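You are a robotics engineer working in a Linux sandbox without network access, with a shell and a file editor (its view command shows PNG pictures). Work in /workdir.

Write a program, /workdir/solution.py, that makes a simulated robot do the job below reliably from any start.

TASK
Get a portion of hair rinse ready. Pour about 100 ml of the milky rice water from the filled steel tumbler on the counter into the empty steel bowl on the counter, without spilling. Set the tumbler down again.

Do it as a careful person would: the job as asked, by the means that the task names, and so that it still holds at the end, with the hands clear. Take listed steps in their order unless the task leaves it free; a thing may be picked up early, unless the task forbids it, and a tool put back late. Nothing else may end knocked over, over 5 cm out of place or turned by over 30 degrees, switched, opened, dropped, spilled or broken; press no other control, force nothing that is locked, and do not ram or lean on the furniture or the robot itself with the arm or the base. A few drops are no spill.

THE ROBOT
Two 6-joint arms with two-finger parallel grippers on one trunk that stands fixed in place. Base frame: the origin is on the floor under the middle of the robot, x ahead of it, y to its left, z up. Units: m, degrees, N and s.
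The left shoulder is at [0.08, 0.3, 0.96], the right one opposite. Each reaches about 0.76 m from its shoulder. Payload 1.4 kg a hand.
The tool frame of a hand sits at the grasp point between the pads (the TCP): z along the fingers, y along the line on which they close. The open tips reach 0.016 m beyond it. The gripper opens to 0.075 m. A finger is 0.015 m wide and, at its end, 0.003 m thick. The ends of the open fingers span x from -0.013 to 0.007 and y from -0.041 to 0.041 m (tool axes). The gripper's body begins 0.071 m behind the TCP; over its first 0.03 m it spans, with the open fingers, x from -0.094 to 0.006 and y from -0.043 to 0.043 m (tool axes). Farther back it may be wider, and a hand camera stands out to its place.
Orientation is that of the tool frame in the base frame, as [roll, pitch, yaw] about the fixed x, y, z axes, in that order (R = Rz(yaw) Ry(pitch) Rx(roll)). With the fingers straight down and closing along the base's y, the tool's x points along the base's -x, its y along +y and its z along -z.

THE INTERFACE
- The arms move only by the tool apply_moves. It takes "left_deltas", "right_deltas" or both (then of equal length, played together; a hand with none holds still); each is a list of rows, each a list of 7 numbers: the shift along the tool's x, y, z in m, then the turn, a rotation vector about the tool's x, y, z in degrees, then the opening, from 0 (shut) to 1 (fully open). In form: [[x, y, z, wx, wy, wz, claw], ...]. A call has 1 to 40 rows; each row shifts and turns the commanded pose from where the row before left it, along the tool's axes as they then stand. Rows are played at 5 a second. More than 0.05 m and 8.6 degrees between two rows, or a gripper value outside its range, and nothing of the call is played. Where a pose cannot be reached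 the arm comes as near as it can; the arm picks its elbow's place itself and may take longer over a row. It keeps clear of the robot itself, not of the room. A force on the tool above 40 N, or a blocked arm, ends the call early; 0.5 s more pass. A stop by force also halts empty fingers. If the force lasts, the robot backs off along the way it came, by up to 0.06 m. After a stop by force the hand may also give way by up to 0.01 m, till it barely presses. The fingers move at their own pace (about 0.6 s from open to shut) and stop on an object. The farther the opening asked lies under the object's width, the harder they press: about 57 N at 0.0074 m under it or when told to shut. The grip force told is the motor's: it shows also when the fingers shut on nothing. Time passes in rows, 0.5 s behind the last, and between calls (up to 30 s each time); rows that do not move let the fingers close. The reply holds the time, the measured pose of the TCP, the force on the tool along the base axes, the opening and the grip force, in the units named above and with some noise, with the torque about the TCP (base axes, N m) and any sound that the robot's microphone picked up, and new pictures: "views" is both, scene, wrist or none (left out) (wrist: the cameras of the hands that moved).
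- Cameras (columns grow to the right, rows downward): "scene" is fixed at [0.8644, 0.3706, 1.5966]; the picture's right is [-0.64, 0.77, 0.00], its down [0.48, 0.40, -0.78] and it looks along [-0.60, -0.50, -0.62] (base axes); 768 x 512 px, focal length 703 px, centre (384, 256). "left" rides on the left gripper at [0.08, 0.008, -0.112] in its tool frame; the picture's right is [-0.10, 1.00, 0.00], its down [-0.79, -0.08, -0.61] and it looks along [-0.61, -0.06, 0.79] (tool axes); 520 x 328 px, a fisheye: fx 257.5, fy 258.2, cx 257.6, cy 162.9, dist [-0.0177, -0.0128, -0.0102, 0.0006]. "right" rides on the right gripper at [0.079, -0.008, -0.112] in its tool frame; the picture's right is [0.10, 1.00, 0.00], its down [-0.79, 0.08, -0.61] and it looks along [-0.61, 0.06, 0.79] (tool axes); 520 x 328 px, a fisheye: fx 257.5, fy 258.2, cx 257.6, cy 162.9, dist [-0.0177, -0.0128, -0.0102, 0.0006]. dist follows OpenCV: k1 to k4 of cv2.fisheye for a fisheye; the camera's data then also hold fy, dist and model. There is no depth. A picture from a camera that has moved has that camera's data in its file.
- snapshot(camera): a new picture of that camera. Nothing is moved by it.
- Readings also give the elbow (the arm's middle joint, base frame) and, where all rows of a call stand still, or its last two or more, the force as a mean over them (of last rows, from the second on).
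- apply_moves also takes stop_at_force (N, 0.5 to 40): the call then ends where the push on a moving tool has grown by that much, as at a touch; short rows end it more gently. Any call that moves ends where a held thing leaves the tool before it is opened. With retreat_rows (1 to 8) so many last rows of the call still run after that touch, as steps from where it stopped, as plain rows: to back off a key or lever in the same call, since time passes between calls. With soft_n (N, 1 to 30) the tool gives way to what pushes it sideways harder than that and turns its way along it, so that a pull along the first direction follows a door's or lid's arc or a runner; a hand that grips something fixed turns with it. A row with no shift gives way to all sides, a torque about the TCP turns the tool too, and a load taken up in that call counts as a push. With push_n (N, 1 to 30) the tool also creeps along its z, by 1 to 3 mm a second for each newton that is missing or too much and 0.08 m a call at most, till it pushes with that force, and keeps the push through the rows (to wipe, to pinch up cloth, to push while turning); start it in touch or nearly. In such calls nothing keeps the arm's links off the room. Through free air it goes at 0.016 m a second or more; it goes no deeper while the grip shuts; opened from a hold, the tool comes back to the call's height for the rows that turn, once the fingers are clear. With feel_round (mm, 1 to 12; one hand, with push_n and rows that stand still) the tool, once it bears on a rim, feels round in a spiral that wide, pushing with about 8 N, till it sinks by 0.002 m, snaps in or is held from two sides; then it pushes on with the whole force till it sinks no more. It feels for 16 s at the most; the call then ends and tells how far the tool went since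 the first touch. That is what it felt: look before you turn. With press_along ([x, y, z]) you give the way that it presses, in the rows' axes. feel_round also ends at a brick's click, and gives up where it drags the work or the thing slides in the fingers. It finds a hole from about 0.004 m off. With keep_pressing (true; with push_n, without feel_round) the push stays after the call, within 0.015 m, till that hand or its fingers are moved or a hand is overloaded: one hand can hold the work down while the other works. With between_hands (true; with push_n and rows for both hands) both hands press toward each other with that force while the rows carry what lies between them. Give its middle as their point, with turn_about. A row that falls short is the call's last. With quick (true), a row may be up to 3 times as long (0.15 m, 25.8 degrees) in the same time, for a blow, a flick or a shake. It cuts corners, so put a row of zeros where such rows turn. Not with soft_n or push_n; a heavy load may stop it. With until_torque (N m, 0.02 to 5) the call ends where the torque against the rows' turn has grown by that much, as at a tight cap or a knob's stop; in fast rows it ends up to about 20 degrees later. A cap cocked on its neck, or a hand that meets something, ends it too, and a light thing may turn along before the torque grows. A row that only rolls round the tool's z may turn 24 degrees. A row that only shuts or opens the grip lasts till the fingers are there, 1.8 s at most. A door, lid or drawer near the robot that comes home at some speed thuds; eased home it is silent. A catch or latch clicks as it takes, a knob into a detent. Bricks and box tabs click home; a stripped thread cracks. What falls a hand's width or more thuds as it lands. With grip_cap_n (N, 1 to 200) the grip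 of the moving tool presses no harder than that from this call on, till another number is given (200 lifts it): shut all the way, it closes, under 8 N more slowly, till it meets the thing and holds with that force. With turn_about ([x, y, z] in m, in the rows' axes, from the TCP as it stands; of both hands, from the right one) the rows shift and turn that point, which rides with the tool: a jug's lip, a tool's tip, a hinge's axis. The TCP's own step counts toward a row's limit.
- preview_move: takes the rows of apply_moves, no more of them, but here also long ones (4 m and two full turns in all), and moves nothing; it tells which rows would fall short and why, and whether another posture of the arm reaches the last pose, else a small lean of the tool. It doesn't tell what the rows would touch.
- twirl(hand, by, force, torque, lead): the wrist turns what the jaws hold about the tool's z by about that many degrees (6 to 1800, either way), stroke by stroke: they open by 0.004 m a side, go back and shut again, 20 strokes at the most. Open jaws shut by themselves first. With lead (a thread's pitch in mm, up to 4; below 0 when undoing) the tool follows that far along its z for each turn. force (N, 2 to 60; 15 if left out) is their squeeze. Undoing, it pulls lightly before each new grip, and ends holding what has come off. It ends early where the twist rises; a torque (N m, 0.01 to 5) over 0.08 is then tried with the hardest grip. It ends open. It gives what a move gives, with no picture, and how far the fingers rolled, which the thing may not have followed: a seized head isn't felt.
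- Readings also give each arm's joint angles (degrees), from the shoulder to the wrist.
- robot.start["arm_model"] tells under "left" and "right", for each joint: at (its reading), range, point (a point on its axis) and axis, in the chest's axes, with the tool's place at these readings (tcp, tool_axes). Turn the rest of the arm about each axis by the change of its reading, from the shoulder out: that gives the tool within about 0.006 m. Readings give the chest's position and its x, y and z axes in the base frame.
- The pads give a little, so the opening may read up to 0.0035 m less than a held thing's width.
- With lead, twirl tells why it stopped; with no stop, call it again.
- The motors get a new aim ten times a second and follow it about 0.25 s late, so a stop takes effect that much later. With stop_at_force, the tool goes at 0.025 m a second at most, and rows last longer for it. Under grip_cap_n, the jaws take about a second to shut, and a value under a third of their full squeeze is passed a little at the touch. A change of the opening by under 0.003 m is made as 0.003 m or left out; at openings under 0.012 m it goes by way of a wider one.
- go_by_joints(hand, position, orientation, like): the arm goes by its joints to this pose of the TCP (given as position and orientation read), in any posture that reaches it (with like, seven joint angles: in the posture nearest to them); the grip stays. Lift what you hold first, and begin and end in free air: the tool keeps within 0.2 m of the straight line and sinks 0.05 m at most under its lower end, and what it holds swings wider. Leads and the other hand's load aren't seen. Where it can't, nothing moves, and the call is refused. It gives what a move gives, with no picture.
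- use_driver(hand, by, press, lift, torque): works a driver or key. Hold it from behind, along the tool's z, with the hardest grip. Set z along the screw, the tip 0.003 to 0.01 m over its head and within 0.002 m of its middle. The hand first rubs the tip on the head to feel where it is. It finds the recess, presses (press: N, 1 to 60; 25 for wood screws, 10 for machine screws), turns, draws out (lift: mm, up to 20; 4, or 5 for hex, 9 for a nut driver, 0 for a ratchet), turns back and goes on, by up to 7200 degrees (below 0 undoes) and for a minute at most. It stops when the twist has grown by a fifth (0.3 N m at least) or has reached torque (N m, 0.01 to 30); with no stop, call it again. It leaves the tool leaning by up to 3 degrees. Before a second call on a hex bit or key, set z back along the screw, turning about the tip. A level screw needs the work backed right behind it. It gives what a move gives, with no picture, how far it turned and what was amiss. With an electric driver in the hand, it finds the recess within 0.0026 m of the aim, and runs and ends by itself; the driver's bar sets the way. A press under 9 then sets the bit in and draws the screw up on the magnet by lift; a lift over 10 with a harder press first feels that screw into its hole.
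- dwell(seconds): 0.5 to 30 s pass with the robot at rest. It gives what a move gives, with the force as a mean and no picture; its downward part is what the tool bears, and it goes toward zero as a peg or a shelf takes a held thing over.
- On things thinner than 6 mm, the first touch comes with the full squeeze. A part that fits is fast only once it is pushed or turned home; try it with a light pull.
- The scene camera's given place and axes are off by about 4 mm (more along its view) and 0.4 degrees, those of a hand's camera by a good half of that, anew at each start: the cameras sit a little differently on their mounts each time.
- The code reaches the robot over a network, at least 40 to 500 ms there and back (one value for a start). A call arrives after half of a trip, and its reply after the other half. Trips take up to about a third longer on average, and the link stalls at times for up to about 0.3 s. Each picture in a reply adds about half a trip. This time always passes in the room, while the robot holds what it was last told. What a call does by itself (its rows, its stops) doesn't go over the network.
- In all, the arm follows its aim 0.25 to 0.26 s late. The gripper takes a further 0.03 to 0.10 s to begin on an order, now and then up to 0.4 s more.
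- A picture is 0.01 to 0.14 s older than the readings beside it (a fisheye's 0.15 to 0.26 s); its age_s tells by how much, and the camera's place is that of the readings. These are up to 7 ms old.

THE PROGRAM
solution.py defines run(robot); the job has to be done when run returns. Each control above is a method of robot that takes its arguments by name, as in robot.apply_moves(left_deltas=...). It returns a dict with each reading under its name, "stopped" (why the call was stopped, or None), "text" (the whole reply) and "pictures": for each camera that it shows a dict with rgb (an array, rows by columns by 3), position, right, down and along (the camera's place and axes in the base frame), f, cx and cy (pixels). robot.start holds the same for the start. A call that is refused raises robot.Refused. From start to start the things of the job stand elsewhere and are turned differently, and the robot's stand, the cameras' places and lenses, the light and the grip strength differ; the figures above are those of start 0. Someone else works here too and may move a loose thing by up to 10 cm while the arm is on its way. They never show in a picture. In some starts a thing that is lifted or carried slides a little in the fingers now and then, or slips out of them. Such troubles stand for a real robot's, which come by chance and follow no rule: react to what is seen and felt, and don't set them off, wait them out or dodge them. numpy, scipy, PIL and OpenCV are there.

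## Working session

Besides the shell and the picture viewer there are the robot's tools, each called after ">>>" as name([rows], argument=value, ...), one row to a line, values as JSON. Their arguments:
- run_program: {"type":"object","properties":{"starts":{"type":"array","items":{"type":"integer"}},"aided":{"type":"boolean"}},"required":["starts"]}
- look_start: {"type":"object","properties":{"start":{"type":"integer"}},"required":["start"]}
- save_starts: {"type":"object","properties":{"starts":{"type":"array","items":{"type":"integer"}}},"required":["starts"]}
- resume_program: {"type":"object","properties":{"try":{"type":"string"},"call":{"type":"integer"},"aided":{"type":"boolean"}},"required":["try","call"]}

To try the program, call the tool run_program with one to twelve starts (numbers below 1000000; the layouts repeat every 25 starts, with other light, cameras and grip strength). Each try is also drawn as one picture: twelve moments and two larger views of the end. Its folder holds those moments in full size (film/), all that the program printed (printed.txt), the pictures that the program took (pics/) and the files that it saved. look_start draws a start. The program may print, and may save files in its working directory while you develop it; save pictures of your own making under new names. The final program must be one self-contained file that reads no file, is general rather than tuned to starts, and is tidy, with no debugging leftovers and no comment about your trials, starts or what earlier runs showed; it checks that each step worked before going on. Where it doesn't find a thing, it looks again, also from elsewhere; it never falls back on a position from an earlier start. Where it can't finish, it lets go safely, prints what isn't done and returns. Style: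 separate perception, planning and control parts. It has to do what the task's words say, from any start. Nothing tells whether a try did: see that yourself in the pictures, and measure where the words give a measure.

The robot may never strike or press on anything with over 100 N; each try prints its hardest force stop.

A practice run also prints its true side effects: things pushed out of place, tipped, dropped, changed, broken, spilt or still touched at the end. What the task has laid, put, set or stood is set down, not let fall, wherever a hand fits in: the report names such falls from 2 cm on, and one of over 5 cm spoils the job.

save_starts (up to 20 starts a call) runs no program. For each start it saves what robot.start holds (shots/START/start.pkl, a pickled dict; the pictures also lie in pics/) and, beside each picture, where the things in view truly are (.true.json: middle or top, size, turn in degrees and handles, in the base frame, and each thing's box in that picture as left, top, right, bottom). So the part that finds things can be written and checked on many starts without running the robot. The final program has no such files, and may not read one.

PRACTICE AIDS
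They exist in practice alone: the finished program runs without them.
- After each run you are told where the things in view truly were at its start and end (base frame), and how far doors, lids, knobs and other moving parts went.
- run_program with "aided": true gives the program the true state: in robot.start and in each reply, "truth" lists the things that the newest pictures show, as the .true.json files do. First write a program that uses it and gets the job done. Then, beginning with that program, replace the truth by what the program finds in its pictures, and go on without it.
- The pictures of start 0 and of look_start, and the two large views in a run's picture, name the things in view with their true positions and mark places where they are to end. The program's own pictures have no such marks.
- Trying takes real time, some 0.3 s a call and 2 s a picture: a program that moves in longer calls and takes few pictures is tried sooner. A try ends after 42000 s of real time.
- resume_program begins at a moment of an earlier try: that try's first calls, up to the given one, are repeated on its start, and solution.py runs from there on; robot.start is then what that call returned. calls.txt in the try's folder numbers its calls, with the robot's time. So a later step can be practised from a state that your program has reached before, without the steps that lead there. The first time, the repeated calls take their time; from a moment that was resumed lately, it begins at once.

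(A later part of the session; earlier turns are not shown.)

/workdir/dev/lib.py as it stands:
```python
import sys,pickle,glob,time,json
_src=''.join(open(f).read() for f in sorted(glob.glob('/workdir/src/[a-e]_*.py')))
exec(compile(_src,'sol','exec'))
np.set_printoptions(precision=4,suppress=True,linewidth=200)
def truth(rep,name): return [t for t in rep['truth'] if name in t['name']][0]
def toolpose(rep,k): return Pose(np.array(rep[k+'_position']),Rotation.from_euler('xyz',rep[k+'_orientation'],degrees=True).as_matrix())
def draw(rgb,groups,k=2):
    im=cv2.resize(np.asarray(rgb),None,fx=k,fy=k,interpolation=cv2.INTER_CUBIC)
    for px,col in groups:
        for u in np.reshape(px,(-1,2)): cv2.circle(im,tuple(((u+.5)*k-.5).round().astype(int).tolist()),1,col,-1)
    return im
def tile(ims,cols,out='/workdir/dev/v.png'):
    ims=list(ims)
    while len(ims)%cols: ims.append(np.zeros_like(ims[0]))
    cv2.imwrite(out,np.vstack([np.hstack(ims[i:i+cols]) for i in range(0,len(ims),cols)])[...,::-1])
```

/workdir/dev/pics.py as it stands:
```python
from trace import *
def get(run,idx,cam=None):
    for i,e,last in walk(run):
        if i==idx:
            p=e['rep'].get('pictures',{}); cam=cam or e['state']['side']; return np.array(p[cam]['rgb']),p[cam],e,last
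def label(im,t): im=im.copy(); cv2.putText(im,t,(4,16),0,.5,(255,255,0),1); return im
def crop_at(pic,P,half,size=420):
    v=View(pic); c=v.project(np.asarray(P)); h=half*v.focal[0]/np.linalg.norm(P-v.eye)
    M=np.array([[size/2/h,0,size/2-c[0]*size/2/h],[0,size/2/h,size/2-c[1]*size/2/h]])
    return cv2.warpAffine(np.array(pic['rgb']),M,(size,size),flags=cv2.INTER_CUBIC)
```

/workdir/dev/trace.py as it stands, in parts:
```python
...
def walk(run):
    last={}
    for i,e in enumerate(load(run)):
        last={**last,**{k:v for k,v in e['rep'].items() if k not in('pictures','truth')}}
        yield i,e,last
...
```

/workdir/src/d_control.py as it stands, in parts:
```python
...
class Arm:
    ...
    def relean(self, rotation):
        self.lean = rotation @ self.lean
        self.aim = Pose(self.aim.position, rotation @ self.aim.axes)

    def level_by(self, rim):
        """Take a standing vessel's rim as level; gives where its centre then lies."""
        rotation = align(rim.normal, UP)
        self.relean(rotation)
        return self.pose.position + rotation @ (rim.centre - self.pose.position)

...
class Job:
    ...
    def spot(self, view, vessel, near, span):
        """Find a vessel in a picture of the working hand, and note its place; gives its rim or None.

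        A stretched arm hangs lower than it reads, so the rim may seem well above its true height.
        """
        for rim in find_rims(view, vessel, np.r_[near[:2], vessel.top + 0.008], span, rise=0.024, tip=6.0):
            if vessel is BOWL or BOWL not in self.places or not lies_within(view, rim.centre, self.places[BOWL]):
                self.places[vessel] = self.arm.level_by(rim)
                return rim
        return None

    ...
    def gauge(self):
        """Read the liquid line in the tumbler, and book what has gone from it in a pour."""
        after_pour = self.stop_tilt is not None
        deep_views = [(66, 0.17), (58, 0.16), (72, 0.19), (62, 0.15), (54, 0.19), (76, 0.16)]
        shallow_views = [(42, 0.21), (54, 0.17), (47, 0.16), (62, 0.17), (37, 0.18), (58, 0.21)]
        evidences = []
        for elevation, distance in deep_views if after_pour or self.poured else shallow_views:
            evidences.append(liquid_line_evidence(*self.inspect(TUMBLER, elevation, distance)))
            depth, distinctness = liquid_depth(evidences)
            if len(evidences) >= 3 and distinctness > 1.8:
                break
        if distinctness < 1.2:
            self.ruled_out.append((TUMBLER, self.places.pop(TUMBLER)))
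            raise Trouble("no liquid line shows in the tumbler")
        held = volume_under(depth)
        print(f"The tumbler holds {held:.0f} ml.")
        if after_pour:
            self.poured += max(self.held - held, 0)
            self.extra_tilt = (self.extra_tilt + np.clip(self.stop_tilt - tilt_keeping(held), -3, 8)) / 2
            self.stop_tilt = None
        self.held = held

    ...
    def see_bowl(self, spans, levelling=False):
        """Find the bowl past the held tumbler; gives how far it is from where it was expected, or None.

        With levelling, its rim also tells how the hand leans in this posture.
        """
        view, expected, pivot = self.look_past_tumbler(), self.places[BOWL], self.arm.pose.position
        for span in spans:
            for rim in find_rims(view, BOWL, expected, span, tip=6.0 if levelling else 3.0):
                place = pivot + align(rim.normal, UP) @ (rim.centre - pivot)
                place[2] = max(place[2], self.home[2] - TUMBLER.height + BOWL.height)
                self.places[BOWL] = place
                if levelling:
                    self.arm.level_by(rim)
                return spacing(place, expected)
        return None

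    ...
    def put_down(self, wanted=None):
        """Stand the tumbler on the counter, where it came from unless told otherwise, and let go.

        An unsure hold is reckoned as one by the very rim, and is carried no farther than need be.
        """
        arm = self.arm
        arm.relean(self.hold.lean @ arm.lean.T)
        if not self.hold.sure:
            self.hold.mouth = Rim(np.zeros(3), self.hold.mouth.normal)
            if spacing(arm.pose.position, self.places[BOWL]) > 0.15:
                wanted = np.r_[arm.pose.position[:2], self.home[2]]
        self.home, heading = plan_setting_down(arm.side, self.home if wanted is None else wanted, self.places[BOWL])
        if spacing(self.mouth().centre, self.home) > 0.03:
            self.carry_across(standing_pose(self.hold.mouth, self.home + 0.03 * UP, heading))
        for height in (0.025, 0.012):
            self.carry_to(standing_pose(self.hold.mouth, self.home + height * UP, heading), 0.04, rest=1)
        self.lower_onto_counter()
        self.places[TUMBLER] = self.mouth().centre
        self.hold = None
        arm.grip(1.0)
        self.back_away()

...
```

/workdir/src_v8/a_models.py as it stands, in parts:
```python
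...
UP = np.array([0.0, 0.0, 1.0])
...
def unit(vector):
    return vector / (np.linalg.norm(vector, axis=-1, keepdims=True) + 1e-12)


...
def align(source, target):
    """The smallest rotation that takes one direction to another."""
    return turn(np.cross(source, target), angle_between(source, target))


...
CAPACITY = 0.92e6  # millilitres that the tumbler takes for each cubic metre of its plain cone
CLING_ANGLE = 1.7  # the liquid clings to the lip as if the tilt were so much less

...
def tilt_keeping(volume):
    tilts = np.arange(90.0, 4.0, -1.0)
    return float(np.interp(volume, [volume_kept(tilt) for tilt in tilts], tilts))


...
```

View /workdir/dev/v.png

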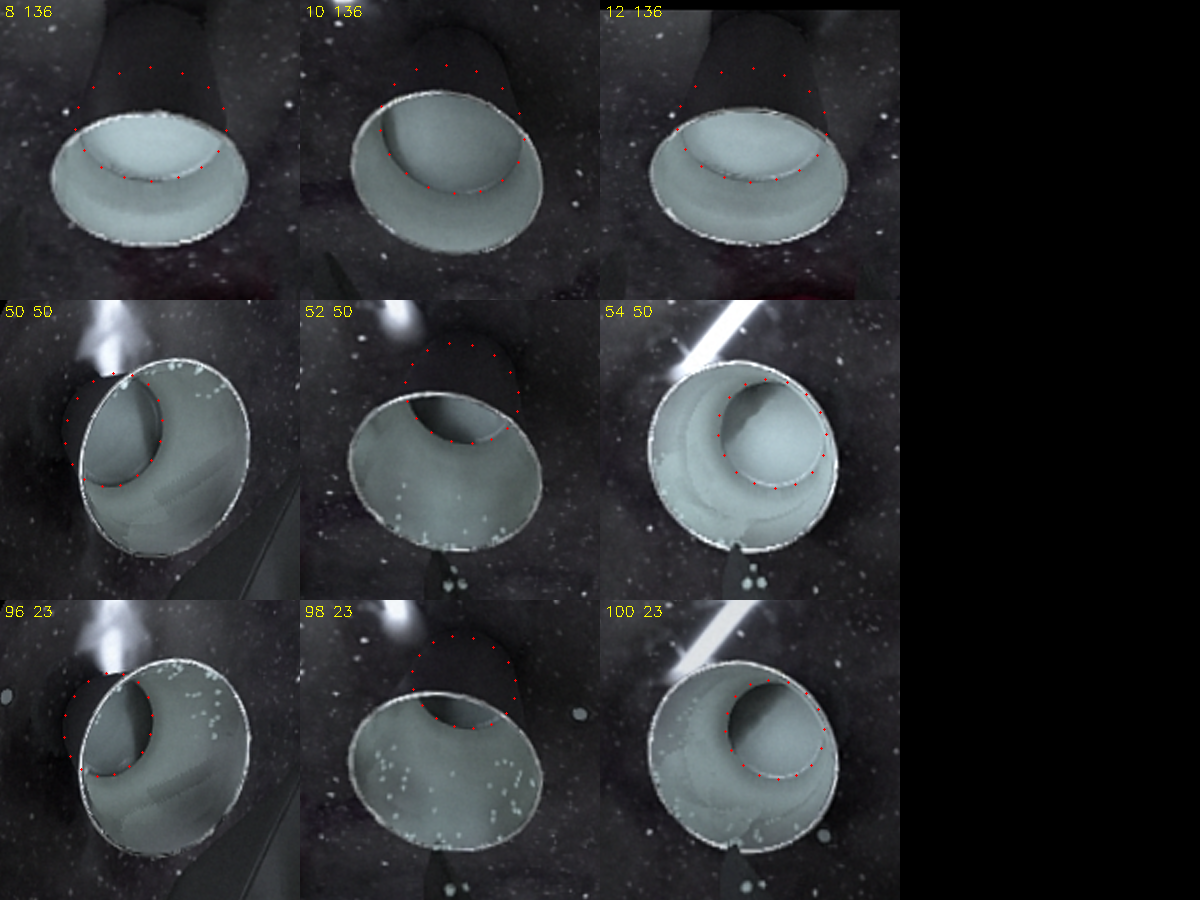

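```bash
cd /workdir/dev; cat t_lean.py | head -30; cat > t_lean2.py <<'EOF'
from pics import *
import os
def rv(R): return Rotation.from_matrix(R).as_rotvec(degrees=True)
for d in sorted(sum((glob.glob('/workdir/runs/'+a) for a in sys.argv[1:]),[])):
    run=os.path.basename(d); L=list(walk(run)); 
    held=[float(x.split()[3]) for x in open(d+'/printed.txt') if x.startswith('The tumbler holds')]
    for n,(i,e,l) in enumerate(L[:-1]):
        st=e.get('state'); nx=L[n+1][1].get('state')
        if not st or not nx: continue
        k=st['side']
        if e['tag']=='take/grip': g=rv(st['lean']); m0=nx['mouth']; w0=l[k+'_width']
        if e['tag']=='pour' and nx['stop_tilt'] is not None and st['stop_tilt'] is not None and nx['stop_tilt']>st['stop_tilt']+3:
            P=toolpose(l,k); N=st['lean']@P.axes@st['mouth'][1]; on=unit(N*[1,1,0]); ax=np.cross(UP,on)
            after=[x['state']['held'] for _,x,_ in L[n:] if x.get('state') and x['state']['stop_tilt'] is None][0]
            err=tilt_keeping(after)+CLING_ANGLE-nx['stop_tilt']
            rolled=rv(align(m0[1],st['mouth'][1]))
            print(f"{run} {k[0]} stop {nx['stop_tilt']:.1f} left {after:.0f} err {err:+.1f} | lean grasp {g[:2].round(1)} pour {rv(st['lean'])[:2].round(1)} dlean along {(rv(st['lean'])-g)@ax:+.1f} | mouth change {rolled.round(1)} along {(st['lean']@P.axes@rolled)@ax:+.1f} w {w0*1000:.1f}>{l[k+'_width']*1000:.1f}")
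EOF
python3 t_lean2.py '012*' '013*' '014*' '015*'
```

```text
from pics import *
import os
ims=[]
for d in sorted(sum((glob.glob('/workdir/runs/'+a) for a in sys.argv[1:]),[])):
    run=os.path.basename(d); o=run; row=[]
    for i,e,l in walk(run):
        if e['tag'].endswith('see_bowl') and e['kind']=='snap':
            st=e['state']; k=st['side']; P=toolpose(l,k); P=Pose(P.position,st['lean']@P.axes)
            v=View(e['rep']['pictures'][k]); v.swing(st['lean'],P.position); v.hide_hand(P,l[k+'_width'])
            m=Rim(P.carry(st['mouth'][0]),P.axes@st['mouth'][1]); v.hide(tumbler_points(m)); t=tr(e['rep'],'tumbler')
            r=find_rims(v,BOWL,st['places']['bowl'],.04,tip=6.,tip_freedom=6.)
            if not r: o+=' | none'; continue
            rim,sight,on=fit_rim(v,BOWL,r[0],6.)
            el=np.degrees(np.arcsin(unit(v.eye-rim.centre)@rim.normal))
            o+=f" | read {angle_between(m.normal,UP):.1f} seen {angle_between(m.normal,rim.normal):.1f} true {t and t['tilt']} n{np.degrees(rim.normal[:2]).round(1)} on {on.mean():.2f} e{el:.0f} w{l[k+'_width']*1000:.1f}"
            px=v.project(circle(rim.centre,BOWL.radius,rim.normal))
            row.append(label(draw(e['rep']['pictures'][k]['rgb'],[(px[on],(0,255,0)),(px[~on],(255,0,0))],1),f'{run} {i}'))
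    print(o); ims+=(row+[np.zeros_like(row[0])]*3)[:3]
print(t)
tile(ims[-12:],3)
012_start11 l stop 72.9 left 25 err +1.0 | lean grasp [1.  1.3] pour [-0.2  0.8] dlean along -1.4 | mouth change [-0.4  1.3  0.8] along +1.4 w 63.1>61.5
012_start24 r stop 72.4 left 26 err +1.2 | lean grasp [3.7 4.3] pour [-0.2  5.1] dlean along +3.8 | mouth change [-0.1  0.   0.2] along -0.2 w 63.1>63.0
012_start26 l stop 72.4 left 33 err -0.6 | lean grasp [-0.7 -3.7] pour [ 1.9 -4.2] dlean along +2.3 | mouth change [-0.2 -0.   0.4] along +0.4 w 63.4>63.4
012_start27 l stop 71.5 left 28 err +1.7 | lean grasp [3.6 1. ] pour [2.6 1.8] dlean along -0.8 | mouth change [ 0.2 -0.  -0.4] along -0.4 w 63.4>63.3
012_start28 r stop 73.6 left 28 err -0.4 | lean grasp [0.3 0.6] pour [-0.4 -0.2] dlean along +0.9 | mouth change [ 0.4  0.  -0.8] along +0.8 w 64.2>64.2
012_start29 r stop 70.8 left 30 err +1.9 | lean grasp [-1.4 -0.4] pour [-1.6 -2. ] dlean along +1.3 | mouth change [-0.9  1.   1.6] along -1.4 w 64.7>63.2
012_start31 l stop 71.6 left 33 err +0.2 | lean grasp [0.4 1.6] pour [-0.7  0.9] dlean along -1.2 | mouth change [-0.8  0.   1.4] along +1.4 w 63.6>63.2
012_start32 l stop 75.0 left 16 err +1.9 | lean grasp [-2.1 -0.9] pour [-1.8 -3.1] dlean along -0.3 | mouth change [ 0.1 -0.  -0.1] along -0.1 w 63.0>62.6
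012_start33 r stop 73.1 left 25 err +1.0 | lean grasp [0.7 5.6] pour [0.1 5.3] dlean along +0.8 | mouth change [-1.   0.   1.9] along -2.0 w 63.4>63.2
012_start34 r stop 71.6 left 34 err -0.1 | lean grasp [-2.9  1.9] pour [-3.  -0.8] dlean along +2.1 | mouth change [ 0.4  0.  -0.7] along +0.7 w 63.4>63.4
012_start35 r stop 72.8 left 27 err +0.7 | lean grasp [ 1.5 -2.3] pour [ 1.6 -1.8] dlean along -0.4 | mouth change [-0.4  0.   0.8] along -0.8 w 65.1>65.1
012_start36 l stop 72.0 left 31 err +0.3 | lean grasp [0.9 0.8] pour [-0.3  0.4] dlean along -1.2 | mouth change [ 0.  0. -0.] along -0.0 w 64.5>64.5
013_start0 r stop 74.1 left 24 err +0.1 | lean grasp [-1.4  2.9] pour [-2.   2.6] dlean along +0.7 | mouth change [-0.4  0.   0.8] along -0.8 w 63.6>63.6
013_start12 l stop 73.2 left 18 err +3.0 | lean grasp [5.5 3. ] pour [1.8 5.2] dlean along -3.9 | mouth change [ 0.2  0.  -0.4] along -0.4 w 63.3>63.3
013_start17 r stop 73.3 left 26 err +0.4 | lean grasp [-1.9  4.8] pour [-4.   3.2] dlean along +2.6 | mouth change [-0.2  0.   0.4] along -0.4 w 62.9>62.7
013_start32 l stop 74.5 left 20 err +1.1 | lean grasp [-2.2 -0.8] pour [-1.7 -3.2] dlean along -0.2 | mouth change [-0.2 -0.   0.3] along +0.3 w 63.7>63.7
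013_start5 r stop 71.3 left 36 err -0.4 | lean grasp [ 0.6 -2. ] pour [ 0.9 -2.1] dlean along -0.2 | mouth change [ 0.3  0.  -0.5] along +0.5 w 63.0>63.0
014_start1 l stop 74.4 left 29 err -1.6 | lean grasp [-1.1 -3.4] pour [ 1.7 -3.9] dlean along +2.5 | mouth change [-0.2  0.   0.4] along +0.4 w 63.6>63.6
014_start14 l stop 72.5 left 24 err +1.8 | lean grasp [7.4 0.2] pour [5.3 3.6] dlean along -3.0 | mouth change [ 0.3 -0.  -0.7] along -0.7 w 63.8>63.6
014_start3 r stop 72.0 left 28 err +1.1 | lean grasp [-0.9  0.9] pour [-0.6  0.1] dlean along +0.0 | mouth change [-0.1  0.   0.1] along -0.1 w 64.7>64.7
014_start32 l stop 75.1 left 19 err +0.8 | lean grasp [-2.  -0.4] pour [-1.8 -3.1] dlean along -0.6 | mouth change [ 0.1  0.  -0.1] along -0.1 w 63.4>63.4
014_start6 l stop 72.5 left 27 err +0.8 | lean grasp [0.4 2.1] pour [-0.5  1.1] dlean along -1.1 | mouth change [-1.5  0.   2.8] along +2.8 w 64.5>64.5
014_start9 r stop 74.3 left 35 err -3.2 | lean grasp [-2.4  1.8] pour [-3.6 -0.3] dlean along +2.3 | mouth change [-0.6  1.1  1. ] along -0.5 w 64.8>63.6
014_start9 r stop 77.0 left 13 err +0.7 | lean grasp [-2.4  2.2] pour [-4.2  1.9] dlean along +1.5 | mouth change [-0.2 -0.   0.3] along -0.3 w 64.4>64.4
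015_start100 r stop 72.3 left 32 err -0.3 | lean grasp [-1.4  3.1] pour [-2.5  2.5] dlean along +1.3 | mouth change [-0.4  0.   0.8] along -0.8 w 63.6>63.6
015_start103 r stop 74.2 left 27 err -0.8 | lean grasp [-0.2  0.1] pour [-0.2 -0.3] dlean along +0.2 | mouth change [-0.1 -0.   0.3] along -0.3 w 63.8>63.8
015_start107 l stop 73.7 left 28 err -0.6 | lean grasp [-2.7 -0.7] pour [-2.1 -3.3] dlean along -0.1 | mouth change [-0.2  0.   0.3] along +0.3 w 63.3>63.3
015_start109 r stop 70.9 left 50 err -3.3 | lean grasp [-2.4  1.8] pour [-3.4 -0.4] dlean along +2.4 | mouth change [-0.5  0.6  1. ] along -0.6 w 63.8>63.1
015_start109 r stop 72.7 left 23 err +1.8 | lean grasp [-2.4  1.9] pour [-3.8  1.9] dlean along +1.0 | mouth change [-0.7  0.   1.4] along -1.4 w 63.8>63.8
015_start111 l stop 74.1 left 22 err +0.9 | lean grasp [1.3 1.2] pour [0.  0.9] dlean along -1.3 | mouth change [ 0.  -0.  -0.1] along -0.1 w 64.4>64.4
015_start114 l stop 74.3 left 16 err +2.7 | lean grasp [7.7 0.5] pour [5.3 3.6] dlean along -3.2 | mouth change [ 0.8  1.2 -1.5] along -1.3 w 64.3>63.0
015_start117 r stop 72.8 left 27 err +0.5 | lean grasp [-2.3  5.1] pour [-4.3  3.2] dlean along +2.7 | mouth change [-0.4  0.   0.7] along -0.8 w 63.9>63.9
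015_start120 r stop 71.2 left 36 err -0.3 | lean grasp [ 1.2 -1.7] pour [ 1.6 -1.7] dlean along -0.4 | mouth change [ 0.5 -0.  -1. ] along +1.0 w 63.6>63.6
015_start122 l stop 71.6 left 31 err +0.6 | lean grasp [-1.1 -1.9] pour [-0.6 -3.5] dlean along +0.1 | mouth change [-0.8  0.   1.5] along +1.5 w 65.1>65.1
015_start124 r stop 71.6 left 30 err +1.0 | lean grasp [0.7 5.8] pour [-0.6  5. ] dlean along +1.5 | mouth change [ 0.3  0.  -0.5] along +0.5 w 65.0>65.0
```

```bash
cd /workdir/dev; python3 t_lean2.py '010*' '011*' '012*' '013*' '014*' '015*' 2>/dev/null > /tmp/l.txt; python3 - <<'EOF'
import re,numpy as np
R=[]
for l in open('/tmp/l.txt'):
    m=re.search(r'start(\d+) (\w) .*err ([-+.\d]+) .*dlean along ([-+.\d]+) .* along ([-+.\d]+) w ([\d.]+)>([\d.]+)',l)
    R.append([int(m[1])%25,m[2]=='l',float(m[3]),float(m[4]),float(m[5]),float(m[6])-float(m[7])])
R=np.array(R,float); print(len(R),R[:,2].mean(),R[:,2].std())
for cols in ([3],[3,4],[3,4,5],[3,4,1],[3,4,1,5]):
    A=np.c_[np.ones(len(R)),R[:,cols]]; c=np.linalg.lstsq(A,R[:,2],rcond=None)[0]; r=R[:,2]-A@c
    print(cols,c.round(2),r.std().round(2),np.abs(r).max().round(1),np.sqrt(np.diag(np.linalg.inv(A.T@A))*r.var()).round(2))
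for s in range(25):
    k=R[:,0]==s
    if k.any(): print(s,R[k,2],R[k,3])
EOF
```

```text
51 0.45294117647058824 1.3035927640866254
[3] [ 0.46 -0.42] 1.08 2.8 [0.15 0.09]
[3, 4] [ 0.44 -0.42 -0.32] 1.04 2.9 [0.15 0.08 0.16]
[3, 4, 5] [ 0.49 -0.42 -0.33 -0.26] 1.03 2.8 [0.16 0.08 0.16 0.38]
[3, 4, 1] [ 0.39 -0.4  -0.33  0.08] 1.04 2.9 [0.25 0.1  0.17 0.39]
[3, 4, 1, 5] [ 0.45 -0.41 -0.35  0.07 -0.26] 1.03 2.8 [0.26 0.1  0.17 0.39 0.38]
0 [ 0.1 -0.3] [0.7 1.3]
1 [-0.6 -1.6] [2.3 2.5]
2 [0.9 1.7] [-0.9 -0.8]
3 [-0.4  1.1 -0.8] [0.9 0.  0.2]
4 [1.9] [1.3]
5 [-0.4] [-0.2]
6 [0.2 0.8] [-1.2 -1.1]
7 [ 1.9  1.1  0.8 -0.6] [-0.3 -0.2 -0.6 -0.1]
8 [1.] [0.8]
9 [-0.1 -3.2  0.7 -3.3  1.8] [2.1 2.3 1.5 2.4 1. ]
10 [0.1 0.7] [-0.6 -0.4]
11 [1.1 0.8 1.  0.3 0.9] [-1.5 -1.3 -1.4 -1.2 -1.3]
12 [3.4 3. ] [-3.2 -3.9]
13 [-1.6] [1.7]
14 [1.6 2.  1.8 2.7] [-3.3 -3.3 -3.  -3.2]
15 [-0.5] [-1.]
16 [-1.2] [0.1]
17 [0.8 0.4 0.5] [2.6 2.6 2.7]
18 [-0.6] [0.1]
19 [1.] [0.4]
20 [-0.3] [-0.4]
21 [-0.8] [-0.2]
22 [0.1 0.6] [0.6 0.1]
23 [0.4] [0.4]
24 [1.2 1. ] [3.8 1.5]
```

```bash
cd /workdir; python3 - <<'EOF'
p='/workdir/src/a_models.py'; s=open(p).read()
s=s.replace("CLING_ANGLE = 1.7","CLING_ANGLE = 1.3"); open(p,'w').write(s)
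p='/workdir/src/d_control.py'; s=open(p).read()
s=s.replace('''    def level_by(self, rim):''','''    def lean_toward(self, lean, share=1.0):
        self.relean(Rotation.from_rotvec(share * Rotation.from_matrix(lean @ self.lean.T).as_rotvec()).as_matrix())

    def level_by(self, rim):''')
s=s.replace('''                    self.arm.level_by(rim)
                return spacing''','''                    self.arm.level_by(rim)
                    self.arm.lean_toward(self.hold.lean, 0.4)
                return spacing''')
s=s.replace("        With levelling, its rim also tells how the hand leans in this posture.\n","        With levelling, its rim also tells how the hand leans, which is weighed against the lean at the grasp.\n")
s=s.replace("arm.relean(self.hold.lean @ arm.lean.T)","arm.lean_toward(self.hold.lean)")
s=s.replace("self.extra_tilt = (self.extra_tilt + np.clip(self.stop_tilt - tilt_keeping(held), -3, 8)) / 2","self.extra_tilt += np.clip(self.stop_tilt - tilt_keeping(held) - self.extra_tilt, -4, 6) / 3")
open(p,'w').write(s)
EOF
python3 dev/build.py dev; awk 'length>120{print FILENAME": "FNR": "length}' src/*.py; cat dev/t_pud.py | head -30
```

```text
from pics import *
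run=sys.argv[1]; ims=[]
L=list(walk(run))
for i,e,last in L:
    p=e['rep'].get('pictures',{})
    if 'scene' in p and e.get('state') and 'bowl' in e['state'].get('places',{}):
        b=tr(e['rep'],'bowl'); P=np.r_[b['centre'][:2],.92] if b else e['state']['places']['bowl']
        ims.append(label(crop_at(p['scene'],P,.15,400),f"{i} {e['tag']} {last['time_s']:.0f}s"))
print(len(ims)); tile(ims[-12:],4)
```

>>> run_program(starts=[201,202,204,205,206,208,209,210,212,213,215,216])

```text
start 201: the program ran to its end; ended at 127 s after 54 calls; force stops 0; side effects: none; picture: runs/016_start201/film.png
truly, at the start (base frame, m): steel tumbler middle [0.439, 0.068, 0.928], turned 6.0 degrees; steel bowl middle [0.454, 0.221, 0.906], turned -110.0 degrees; top drawer unit drawer middle [0.602, -0.225, 0.755], slid to 0.0 (shut 0.0, open 0.475); second drawer unit drawer middle [0.602, -0.225, 0.605], slid to 0.0 (shut 0.0, open 0.475); right pot cupboard door middle [0.404, 0.251, 0.475], turned to 0.0 degrees (shut 0.0, open 94.0); kitchen scale tare button middle [0.656, 0.557, 0.899], slid to -0.0 (shut 0.0, open 0.002)
truly, at the end (base frame, m): steel tumbler middle [0.443, 0.064, 0.928], turned 7.0 degrees; steel bowl middle [0.454, 0.221, 0.906], turned -110.0 degrees
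truly, parts that move: top drawer unit drawer slides from 0 (shut) to 475 (open) mm: 0 at the start, 0 to 0 on the way, 0 at the end; second drawer unit drawer slides from 0 (shut) to 475 (open) mm: 0 at the start, 0 to 0 on the way, 0 at the end; right pot cupboard door turns from 0 (shut) to 94 (open) degrees: 0 at the start, 0 to 0 on the way, 0 at the end; kitchen scale tare button slides from 0 (shut) to 2 (open) mm: -0 at the start, -0 to -0 on the way, -0 at the end
The tumbler holds 125 ml.
The tumbler holds 27 ml.
Done: about 98 ml are in the bowl, and the tumbler stands on the counter.

start 202: the program ran to its end; ended at 211 s after 87 calls; force stops 0; side effects: none; picture: runs/016_start202/film.png
truly, at the start (base frame, m): steel tumbler middle [0.617, -0.159, 0.928], turned -136.0 degrees; steel bowl middle [0.597, 0.171, 0.906], turned -140.0 degrees; top drawer unit drawer middle [0.752, -0.325, 0.755], slid to 0.0 (shut 0.0, open 0.475); kitchen scale tare button middle [0.806, 0.457, 0.899], slid to -0.0 (shut 0.0, open 0.002)
truly, at the end (base frame, m): steel tumbler middle [0.614, -0.02, 0.928], turned -131.0 degrees; steel bowl middle [0.597, 0.171, 0.906], turned -140.0 degrees
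truly, parts that move: top drawer unit drawer slides from 0 (shut) to 475 (open) mm: 0 at the start, 0 to 0 on the way, 0 at the end; kitchen scale tare button slides from 0 (shut) to 2 (open) mm: -0 at the start, -0 to -0 on the way, -0 at the end; second drawer unit drawer slides from 0 (shut) to 475 (open) mm: 0 at the start, 0 to 0 on the way, 0 at the end
The tumbler holds 131 ml.
A step failed: the tumbler has shifted in the fingers.
The tumbler holds 31 ml.
Done: about 100 ml are in the bowl, and the tumbler stands on the counter.

start 204: the program ran to its end; ended at 150 s after 58 calls; force stops 0; side effects: none; picture: runs/016_start204/film.png
truly, at the start (base frame, m): steel tumbler middle [0.523, -0.151, 0.928], turned -18.0 degrees; steel bowl middle [0.527, 0.176, 0.906], turned 170.0 degrees; top drawer unit drawer middle [0.652, -0.225, 0.755], slid to 0.0 (shut 0.0, open 0.475); second drawer unit drawer middle [0.652, -0.225, 0.605], slid to 0.0 (shut 0.0, open 0.475); kitchen scale tare button middle [0.706, 0.557, 0.899], slid to -0.0 (shut 0.0, open 0.002); right pot cupboard door middle [0.454, 0.251, 0.475], turned to 0.0 degrees (shut 0.0, open 94.0); strainer middle [0.803, -0.422, 0.9], turned -170.0 degrees
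truly, at the end (base frame, m): steel tumbler middle [0.529, -0.15, 0.928], turned -18.0 degrees; steel bowl middle [0.527, 0.176, 0.906], turned 170.0 degrees
truly, parts that move: top drawer unit drawer slides from 0 (shut) to 475 (open) mm: 0 at the start, 0 to 0 on the way, 0 at the end; second drawer unit drawer slides from 0 (shut) to 475 (open) mm: 0 at the start, 0 to 0 on the way, 0 at the end; kitchen scale tare button slides from 0 (shut) to 2 (open) mm: -0 at the start, -0 to -0 on the way, -0 at the end; right pot cupboard door turns from 0 (shut) to 94 (open) degrees: 0 at the start, 0 to 0 on the way, 0 at the end
The tumbler holds 127 ml.
The tumbler holds 25 ml.
Done: about 101 ml are in the bowl, and the tumbler stands on the counter.

start 205: the program ran to its end; ended at 124 s after 56 calls; force stops 0; side effects: none; picture: runs/016_start205/film.png
truly, at the start (base frame, m): steel tumbler middle [0.444, -0.19, 0.928], turned 73.0 degrees; steel bowl middle [0.564, -0.008, 0.906], turned 154.0 degrees; top drawer unit drawer middle [0.552, -0.275, 0.755], slid to 0.0 (shut 0.0, open 0.475); second drawer unit drawer middle [0.552, -0.275, 0.605], slid to 0.0 (shut 0.0, open 0.475); kitchen scale tare button middle [0.606, 0.507, 0.899], slid to -0.0 (shut 0.0, open 0.002); right pot cupboard door middle [0.354, 0.201, 0.475], turned to 0.0 degrees (shut 0.0, open 94.0)
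truly, at the end (base frame, m): steel tumbler middle [0.456, -0.186, 0.928], turned 74.0 degrees; steel bowl middle [0.564, -0.008, 0.906], turned 154.0 degrees; kitchen scale tare button middle [0.606, 0.507, 0.899], slid to -0.0 (shut 0.0, open 0.002)
truly, parts that move: top drawer unit drawer slides from 0 (shut) to 475 (open) mm: 0 at the start, 0 to 0 on the way, 0 at the end; second drawer unit drawer slides from 0 (shut) to 475 (open) mm: 0 at the start, 0 to 0 on the way, 0 at the end; kitchen scale tare button slides from 0 (shut) to 2 (open) mm: -0 at the start, -0 to -0 on the way, -0 at the end; right pot cupboard door turns from 0 (shut) to 94 (open) degrees: 0 at the start, 0 to 0 on the way, 0 at the end
The tumbler holds 131 ml.
The tumbler holds 37 ml.
Done: about 95 ml are in the bowl, and the tumbler stands on the counter.

start 206: the program ran to its end; ended at 233 s after 84 calls; force stops 0; side effects: none; picture: runs/016_start206/film.png
truly, at the start (base frame, m): steel tumbler middle [0.594, -0.1, 0.928], turned 119.0 degrees; steel bowl middle [0.604, 0.122, 0.906], turned -86.0 degrees; top drawer unit drawer middle [0.752, -0.125, 0.755], slid to 0.0 (shut 0.0, open 0.475); right pot cupboard door middle [0.554, 0.351, 0.475], turned to 0.0 degrees (shut 0.0, open 94.0)
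truly, at the end (base frame, m): steel tumbler middle [0.6, -0.046, 0.928], turned 126.0 degrees; steel bowl middle [0.604, 0.122, 0.906], turned -86.0 degrees
truly, parts that move: top drawer unit drawer slides from 0 (shut) to 475 (open) mm: 0 at the start, 0 to 0 on the way, 0 at the end; right pot cupboard door turns from 0 (shut) to 94 (open) degrees: 0 at the start, 0 to 0 on the way, 0 at the end; second drawer unit drawer slides from 0 (shut) to 475 (open) mm: 0 at the start, 0 to 0 on the way, 0 at the end
The tumbler holds 135 ml.
The tumbler holds 35 ml.
Done: about 100 ml are in the bowl, and the tumbler stands on the counter.

start 208: the program ran to its end; ended at 138 s after 57 calls; force stops 0; side effects: none; picture: runs/016_start208/film.png
truly, at the start (base frame, m): steel tumbler middle [0.575, -0.099, 0.928], turned -92.0 degrees; steel bowl middle [0.595, 0.049, 0.906], turned -119.0 degrees; top drawer unit drawer middle [0.752, -0.325, 0.755], slid to 0.0 (shut 0.0, open 0.475); kitchen scale tare button middle [0.806, 0.457, 0.899], slid to -0.0 (shut 0.0, open 0.002)
truly, at the end (base frame, m): steel tumbler middle [0.583, -0.098, 0.928], turned -101.0 degrees; steel bowl middle [0.595, 0.049, 0.906], turned -119.0 degrees
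truly, parts that move: top drawer unit drawer slides from 0 (shut) to 475 (open) mm: 0 at the start, 0 to 0 on the way, 0 at the end; kitchen scale tare button slides from 0 (shut) to 2 (open) mm: -0 at the start, -0 to -0 on the way, -0 at the end; second drawer unit drawer slides from 0 (shut) to 475 (open) mm: 0 at the start, 0 to 0 on the way, 0 at the end
The tumbler holds 135 ml.
The tumbler holds 31 ml.
Done: about 104 ml are in the bowl, and the tumbler stands on the counter.

start 209: the program ran to its end; ended at 136 s after 54 calls; force stops 0; side effects: none; picture: runs/016_start209/film.png
truly, at the start (base frame, m): steel tumbler middle [0.473, -0.17, 0.928], turned -162.0 degrees; steel bowl middle [0.395, 0.213, 0.906], turned -105.0 degrees; top drawer unit drawer middle [0.552, -0.225, 0.755], slid to 0.0 (shut 0.0, open 0.475); kitchen scale tare button middle [0.606, 0.557, 0.899], slid to -0.0 (shut 0.0, open 0.002); second drawer unit drawer middle [0.552, -0.225, 0.605], slid to 0.0 (shut 0.0, open 0.475); right pot cupboard door middle [0.354, 0.251, 0.475], turned to 0.0 degrees (shut 0.0, open 94.0)
truly, at the end (base frame, m): steel tumbler middle [0.48, -0.169, 0.928], turned -162.0 degrees; steel bowl middle [0.395, 0.213, 0.906], turned -105.0 degrees; kitchen scale tare button middle [0.606, 0.557, 0.899], slid to -0.0 (shut 0.0, open 0.002)
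truly, parts that move: top drawer unit drawer slides from 0 (shut) to 475 (open) mm: 0 at the start, 0 to 0 on the way, 0 at the end; kitchen scale tare button slides from 0 (shut) to 2 (open) mm: -0 at the start, -0 to -0 on the way, -0 at the end; second drawer unit drawer slides from 0 (shut) to 475 (open) mm: 0 at the start, 0 to 0 on the way, 0 at the end; right pot cupboard door turns from 0 (shut) to 94 (open) degrees: 0 at the start, 0 to 0 on the way, 0 at the end
The tumbler holds 127 ml.
The tumbler holds 23 ml.
Done: about 103 ml are in the bowl, and the tumbler stands on the counter.

start 210: the program ran to its end; ended at 145 s after 56 calls; force stops 0; side effects: none; picture: runs/016_start210/film.png
truly, at the start (base frame, m): steel tumbler middle [0.523, -0.184, 0.928], turned 29.0 degrees; steel bowl middle [0.527, 0.147, 0.906], turned 87.0 degrees; top drawer unit drawer middle [0.652, -0.425, 0.755], slid to 0.0 (shut 0.0, open 0.475); kitchen scale tare button middle [0.706, 0.357, 0.899], slid to -0.0 (shut 0.0, open 0.002); second drawer unit drawer middle [0.652, -0.425, 0.605], slid to 0.0 (shut 0.0, open 0.475); kitchen scale middle [0.79, 0.415, 0.889], turned -88.0 degrees; left pot cupboard door middle [0.454, 0.449, 0.475], turned to 0.0 degrees (shut 0.0, open 94.0)
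truly, at the end (base frame, m): steel tumbler middle [0.533, -0.183, 0.928], turned 29.0 degrees; steel bowl middle [0.527, 0.147, 0.906], turned 87.0 degrees
truly, parts that move: top drawer unit drawer slides from 0 (shut) to 475 (open) mm: 0 at the start, 0 to 0 on the way, 0 at the end; kitchen scale tare button slides from 0 (shut) to 2 (open) mm: -0 at the start, -0 to -0 on the way, -0 at the end; second drawer unit drawer slides from 0 (shut) to 475 (open) mm: 0 at the start, 0 to 0 on the way, 0 at the end; left pot cupboard door turns from 0 (shut) to 94 (open) degrees: 0 at the start, 0 to 0 on the way, 0 at the end
The tumbler holds 125 ml.
The tumbler holds 32 ml.
Done: about 93 ml are in the bowl, and the tumbler stands on the counter.

start 212: the program ran to its end; ended at 161 s after 57 calls; force stops 0; side effects: none; picture: runs/016_start212/film.png
truly, at the start (base frame, m): steel tumbler middle [0.512, -0.157, 0.928], turned -178.0 degrees; steel bowl middle [0.614, 0.146, 0.906], turned 76.0 degrees; top drawer unit drawer middle [0.702, -0.175, 0.755], slid to 0.0 (shut 0.0, open 0.475); right pot cupboard door middle [0.504, 0.301, 0.475], turned to 0.0 degrees (shut 0.0, open 94.0); second drawer unit drawer middle [0.702, -0.175, 0.605], slid to 0.0 (shut 0.0, open 0.475)
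truly, at the end (base frame, m): steel tumbler middle [0.519, -0.156, 0.928], turned -176.0 degrees; steel bowl middle [0.614, 0.146, 0.906], turned 77.0 degrees
truly, parts that move: top drawer unit drawer slides from 0 (shut) to 475 (open) mm: 0 at the start, 0 to 0 on the way, 0 at the end; right pot cupboard door turns from 0 (shut) to 94 (open) degrees: 0 at the start, 0 to 0 on the way, 0 at the end; second drawer unit drawer slides from 0 (shut) to 475 (open) mm: 0 at the start, 0 to 0 on the way, 0 at the end
The tumbler holds 128 ml.
The tumbler holds 27 ml.
Done: about 101 ml are in the bowl, and the tumbler stands on the counter.

start 213: the program ran to its end; ended at 147 s after 53 calls; force stops 0; side effects: none; picture: runs/016_start213/film.png
truly, at the start (base frame, m): steel tumbler middle [0.361, 0.131, 0.928], turned 57.0 degrees; steel bowl middle [0.401, 0.296, 0.906], turned 156.0 degrees; top drawer unit drawer middle [0.552, -0.225, 0.755], slid to 0.0 (shut 0.0, open 0.475); second drawer unit drawer middle [0.552, -0.225, 0.605], slid to 0.0 (shut 0.0, open 0.475); kitchen scale tare button middle [0.606, 0.557, 0.899], slid to -0.0 (shut 0.0, open 0.002)
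truly, at the end (base frame, m): steel tumbler middle [0.367, 0.13, 0.928], turned 59.0 degrees; steel bowl middle [0.401, 0.296, 0.906], turned 156.0 degrees; kitchen scale tare button middle [0.606, 0.557, 0.899], slid to -0.0 (shut 0.0, open 0.002)
truly, parts that move: top drawer unit drawer slides from 0 (shut) to 475 (open) mm: 0 at the start, 0 to 0 on the way, 0 at the end; second drawer unit drawer slides from 0 (shut) to 475 (open) mm: 0 at the start, 0 to 0 on the way, 0 at the end; kitchen scale tare button slides from 0 (shut) to 2 (open) mm: -0 at the start, -0 to -0 on the way, -0 at the end
The tumbler holds 119 ml.
The tumbler holds 22 ml.
Done: about 97 ml are in the bowl, and the tumbler stands on the counter.

start 215: the program ran to its end; ended at 208 s after 84 calls; force stops 0; side effects: none; picture: runs/016_start215/film.png
truly, at the start (base frame, m): steel tumbler middle [0.586, -0.188, 0.928], turned 137.0 degrees; steel bowl middle [0.594, 0.193, 0.906], turned -22.0 degrees; top drawer unit drawer middle [0.752, -0.125, 0.755], slid to 0.0 (shut 0.0, open 0.475); right pot cupboard door middle [0.554, 0.351, 0.475], turned to 0.0 degrees (shut 0.0, open 94.0)
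truly, at the end (base frame, m): steel tumbler middle [0.594, -0.045, 0.928], turned 151.0 degrees; steel bowl middle [0.594, 0.193, 0.906], turned -22.0 degrees
truly, parts that move: top drawer unit drawer slides from 0 (shut) to 475 (open) mm: 0 at the start, 0 to 0 on the way, 0 at the end; right pot cupboard door turns from 0 (shut) to 94 (open) degrees: 0 at the start, 0 to 0 on the way, 0 at the end; second drawer unit drawer slides from 0 (shut) to 475 (open) mm: 0 at the start, 0 to 0 on the way, 0 at the end
The tumbler holds 125 ml.
The tumbler holds 26 ml.
Done: about 99 ml are in the bowl, and the tumbler stands on the counter.

start 216: the program ran to its end; ended at 131 s after 56 calls; force stops 0; side effects: none; picture: runs/016_start216/film.png
truly, at the start (base frame, m): steel tumbler middle [0.484, -0.02, 0.928], turned -53.0 degrees; steel bowl middle [0.445, 0.149, 0.906], turned 39.0 degrees; top drawer unit drawer middle [0.552, -0.225, 0.755], slid to 0.0 (shut 0.0, open 0.475); second drawer unit drawer middle [0.552, -0.225, 0.605], slid to 0.0 (shut 0.0, open 0.475); right pot cupboard door middle [0.354, 0.251, 0.475], turned to 0.0 degrees (shut 0.0, open 94.0); kitchen scale tare button middle [0.606, 0.557, 0.899], slid to -0.0 (shut 0.0, open 0.002)
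truly, at the end (base frame, m): steel tumbler middle [0.489, -0.02, 0.928], turned -48.0 degrees; steel bowl middle [0.445, 0.149, 0.906], turned 39.0 degrees; kitchen scale tare button middle [0.606, 0.557, 0.899], slid to -0.0 (shut 0.0, open 0.002)
truly, parts that move: top drawer unit drawer slides from 0 (shut) to 475 (open) mm: 0 at the start, 0 to 0 on the way, 0 at the end; second drawer unit drawer slides from 0 (shut) to 475 (open) mm: 0 at the start, 0 to 0 on the way, 0 at the end; right pot cupboard door turns from 0 (shut) to 94 (open) degrees: 0 at the start, 0 to 0 on the way, 0 at the end; kitchen scale tare button slides from 0 (shut) to 2 (open) mm: -0 at the start, -0 to -0 on the way, -0 at the end
The tumbler holds 126 ml.
The tumbler holds 28 ml.
Done: about 98 ml are in the bowl, and the tumbler stands on the counter.
```

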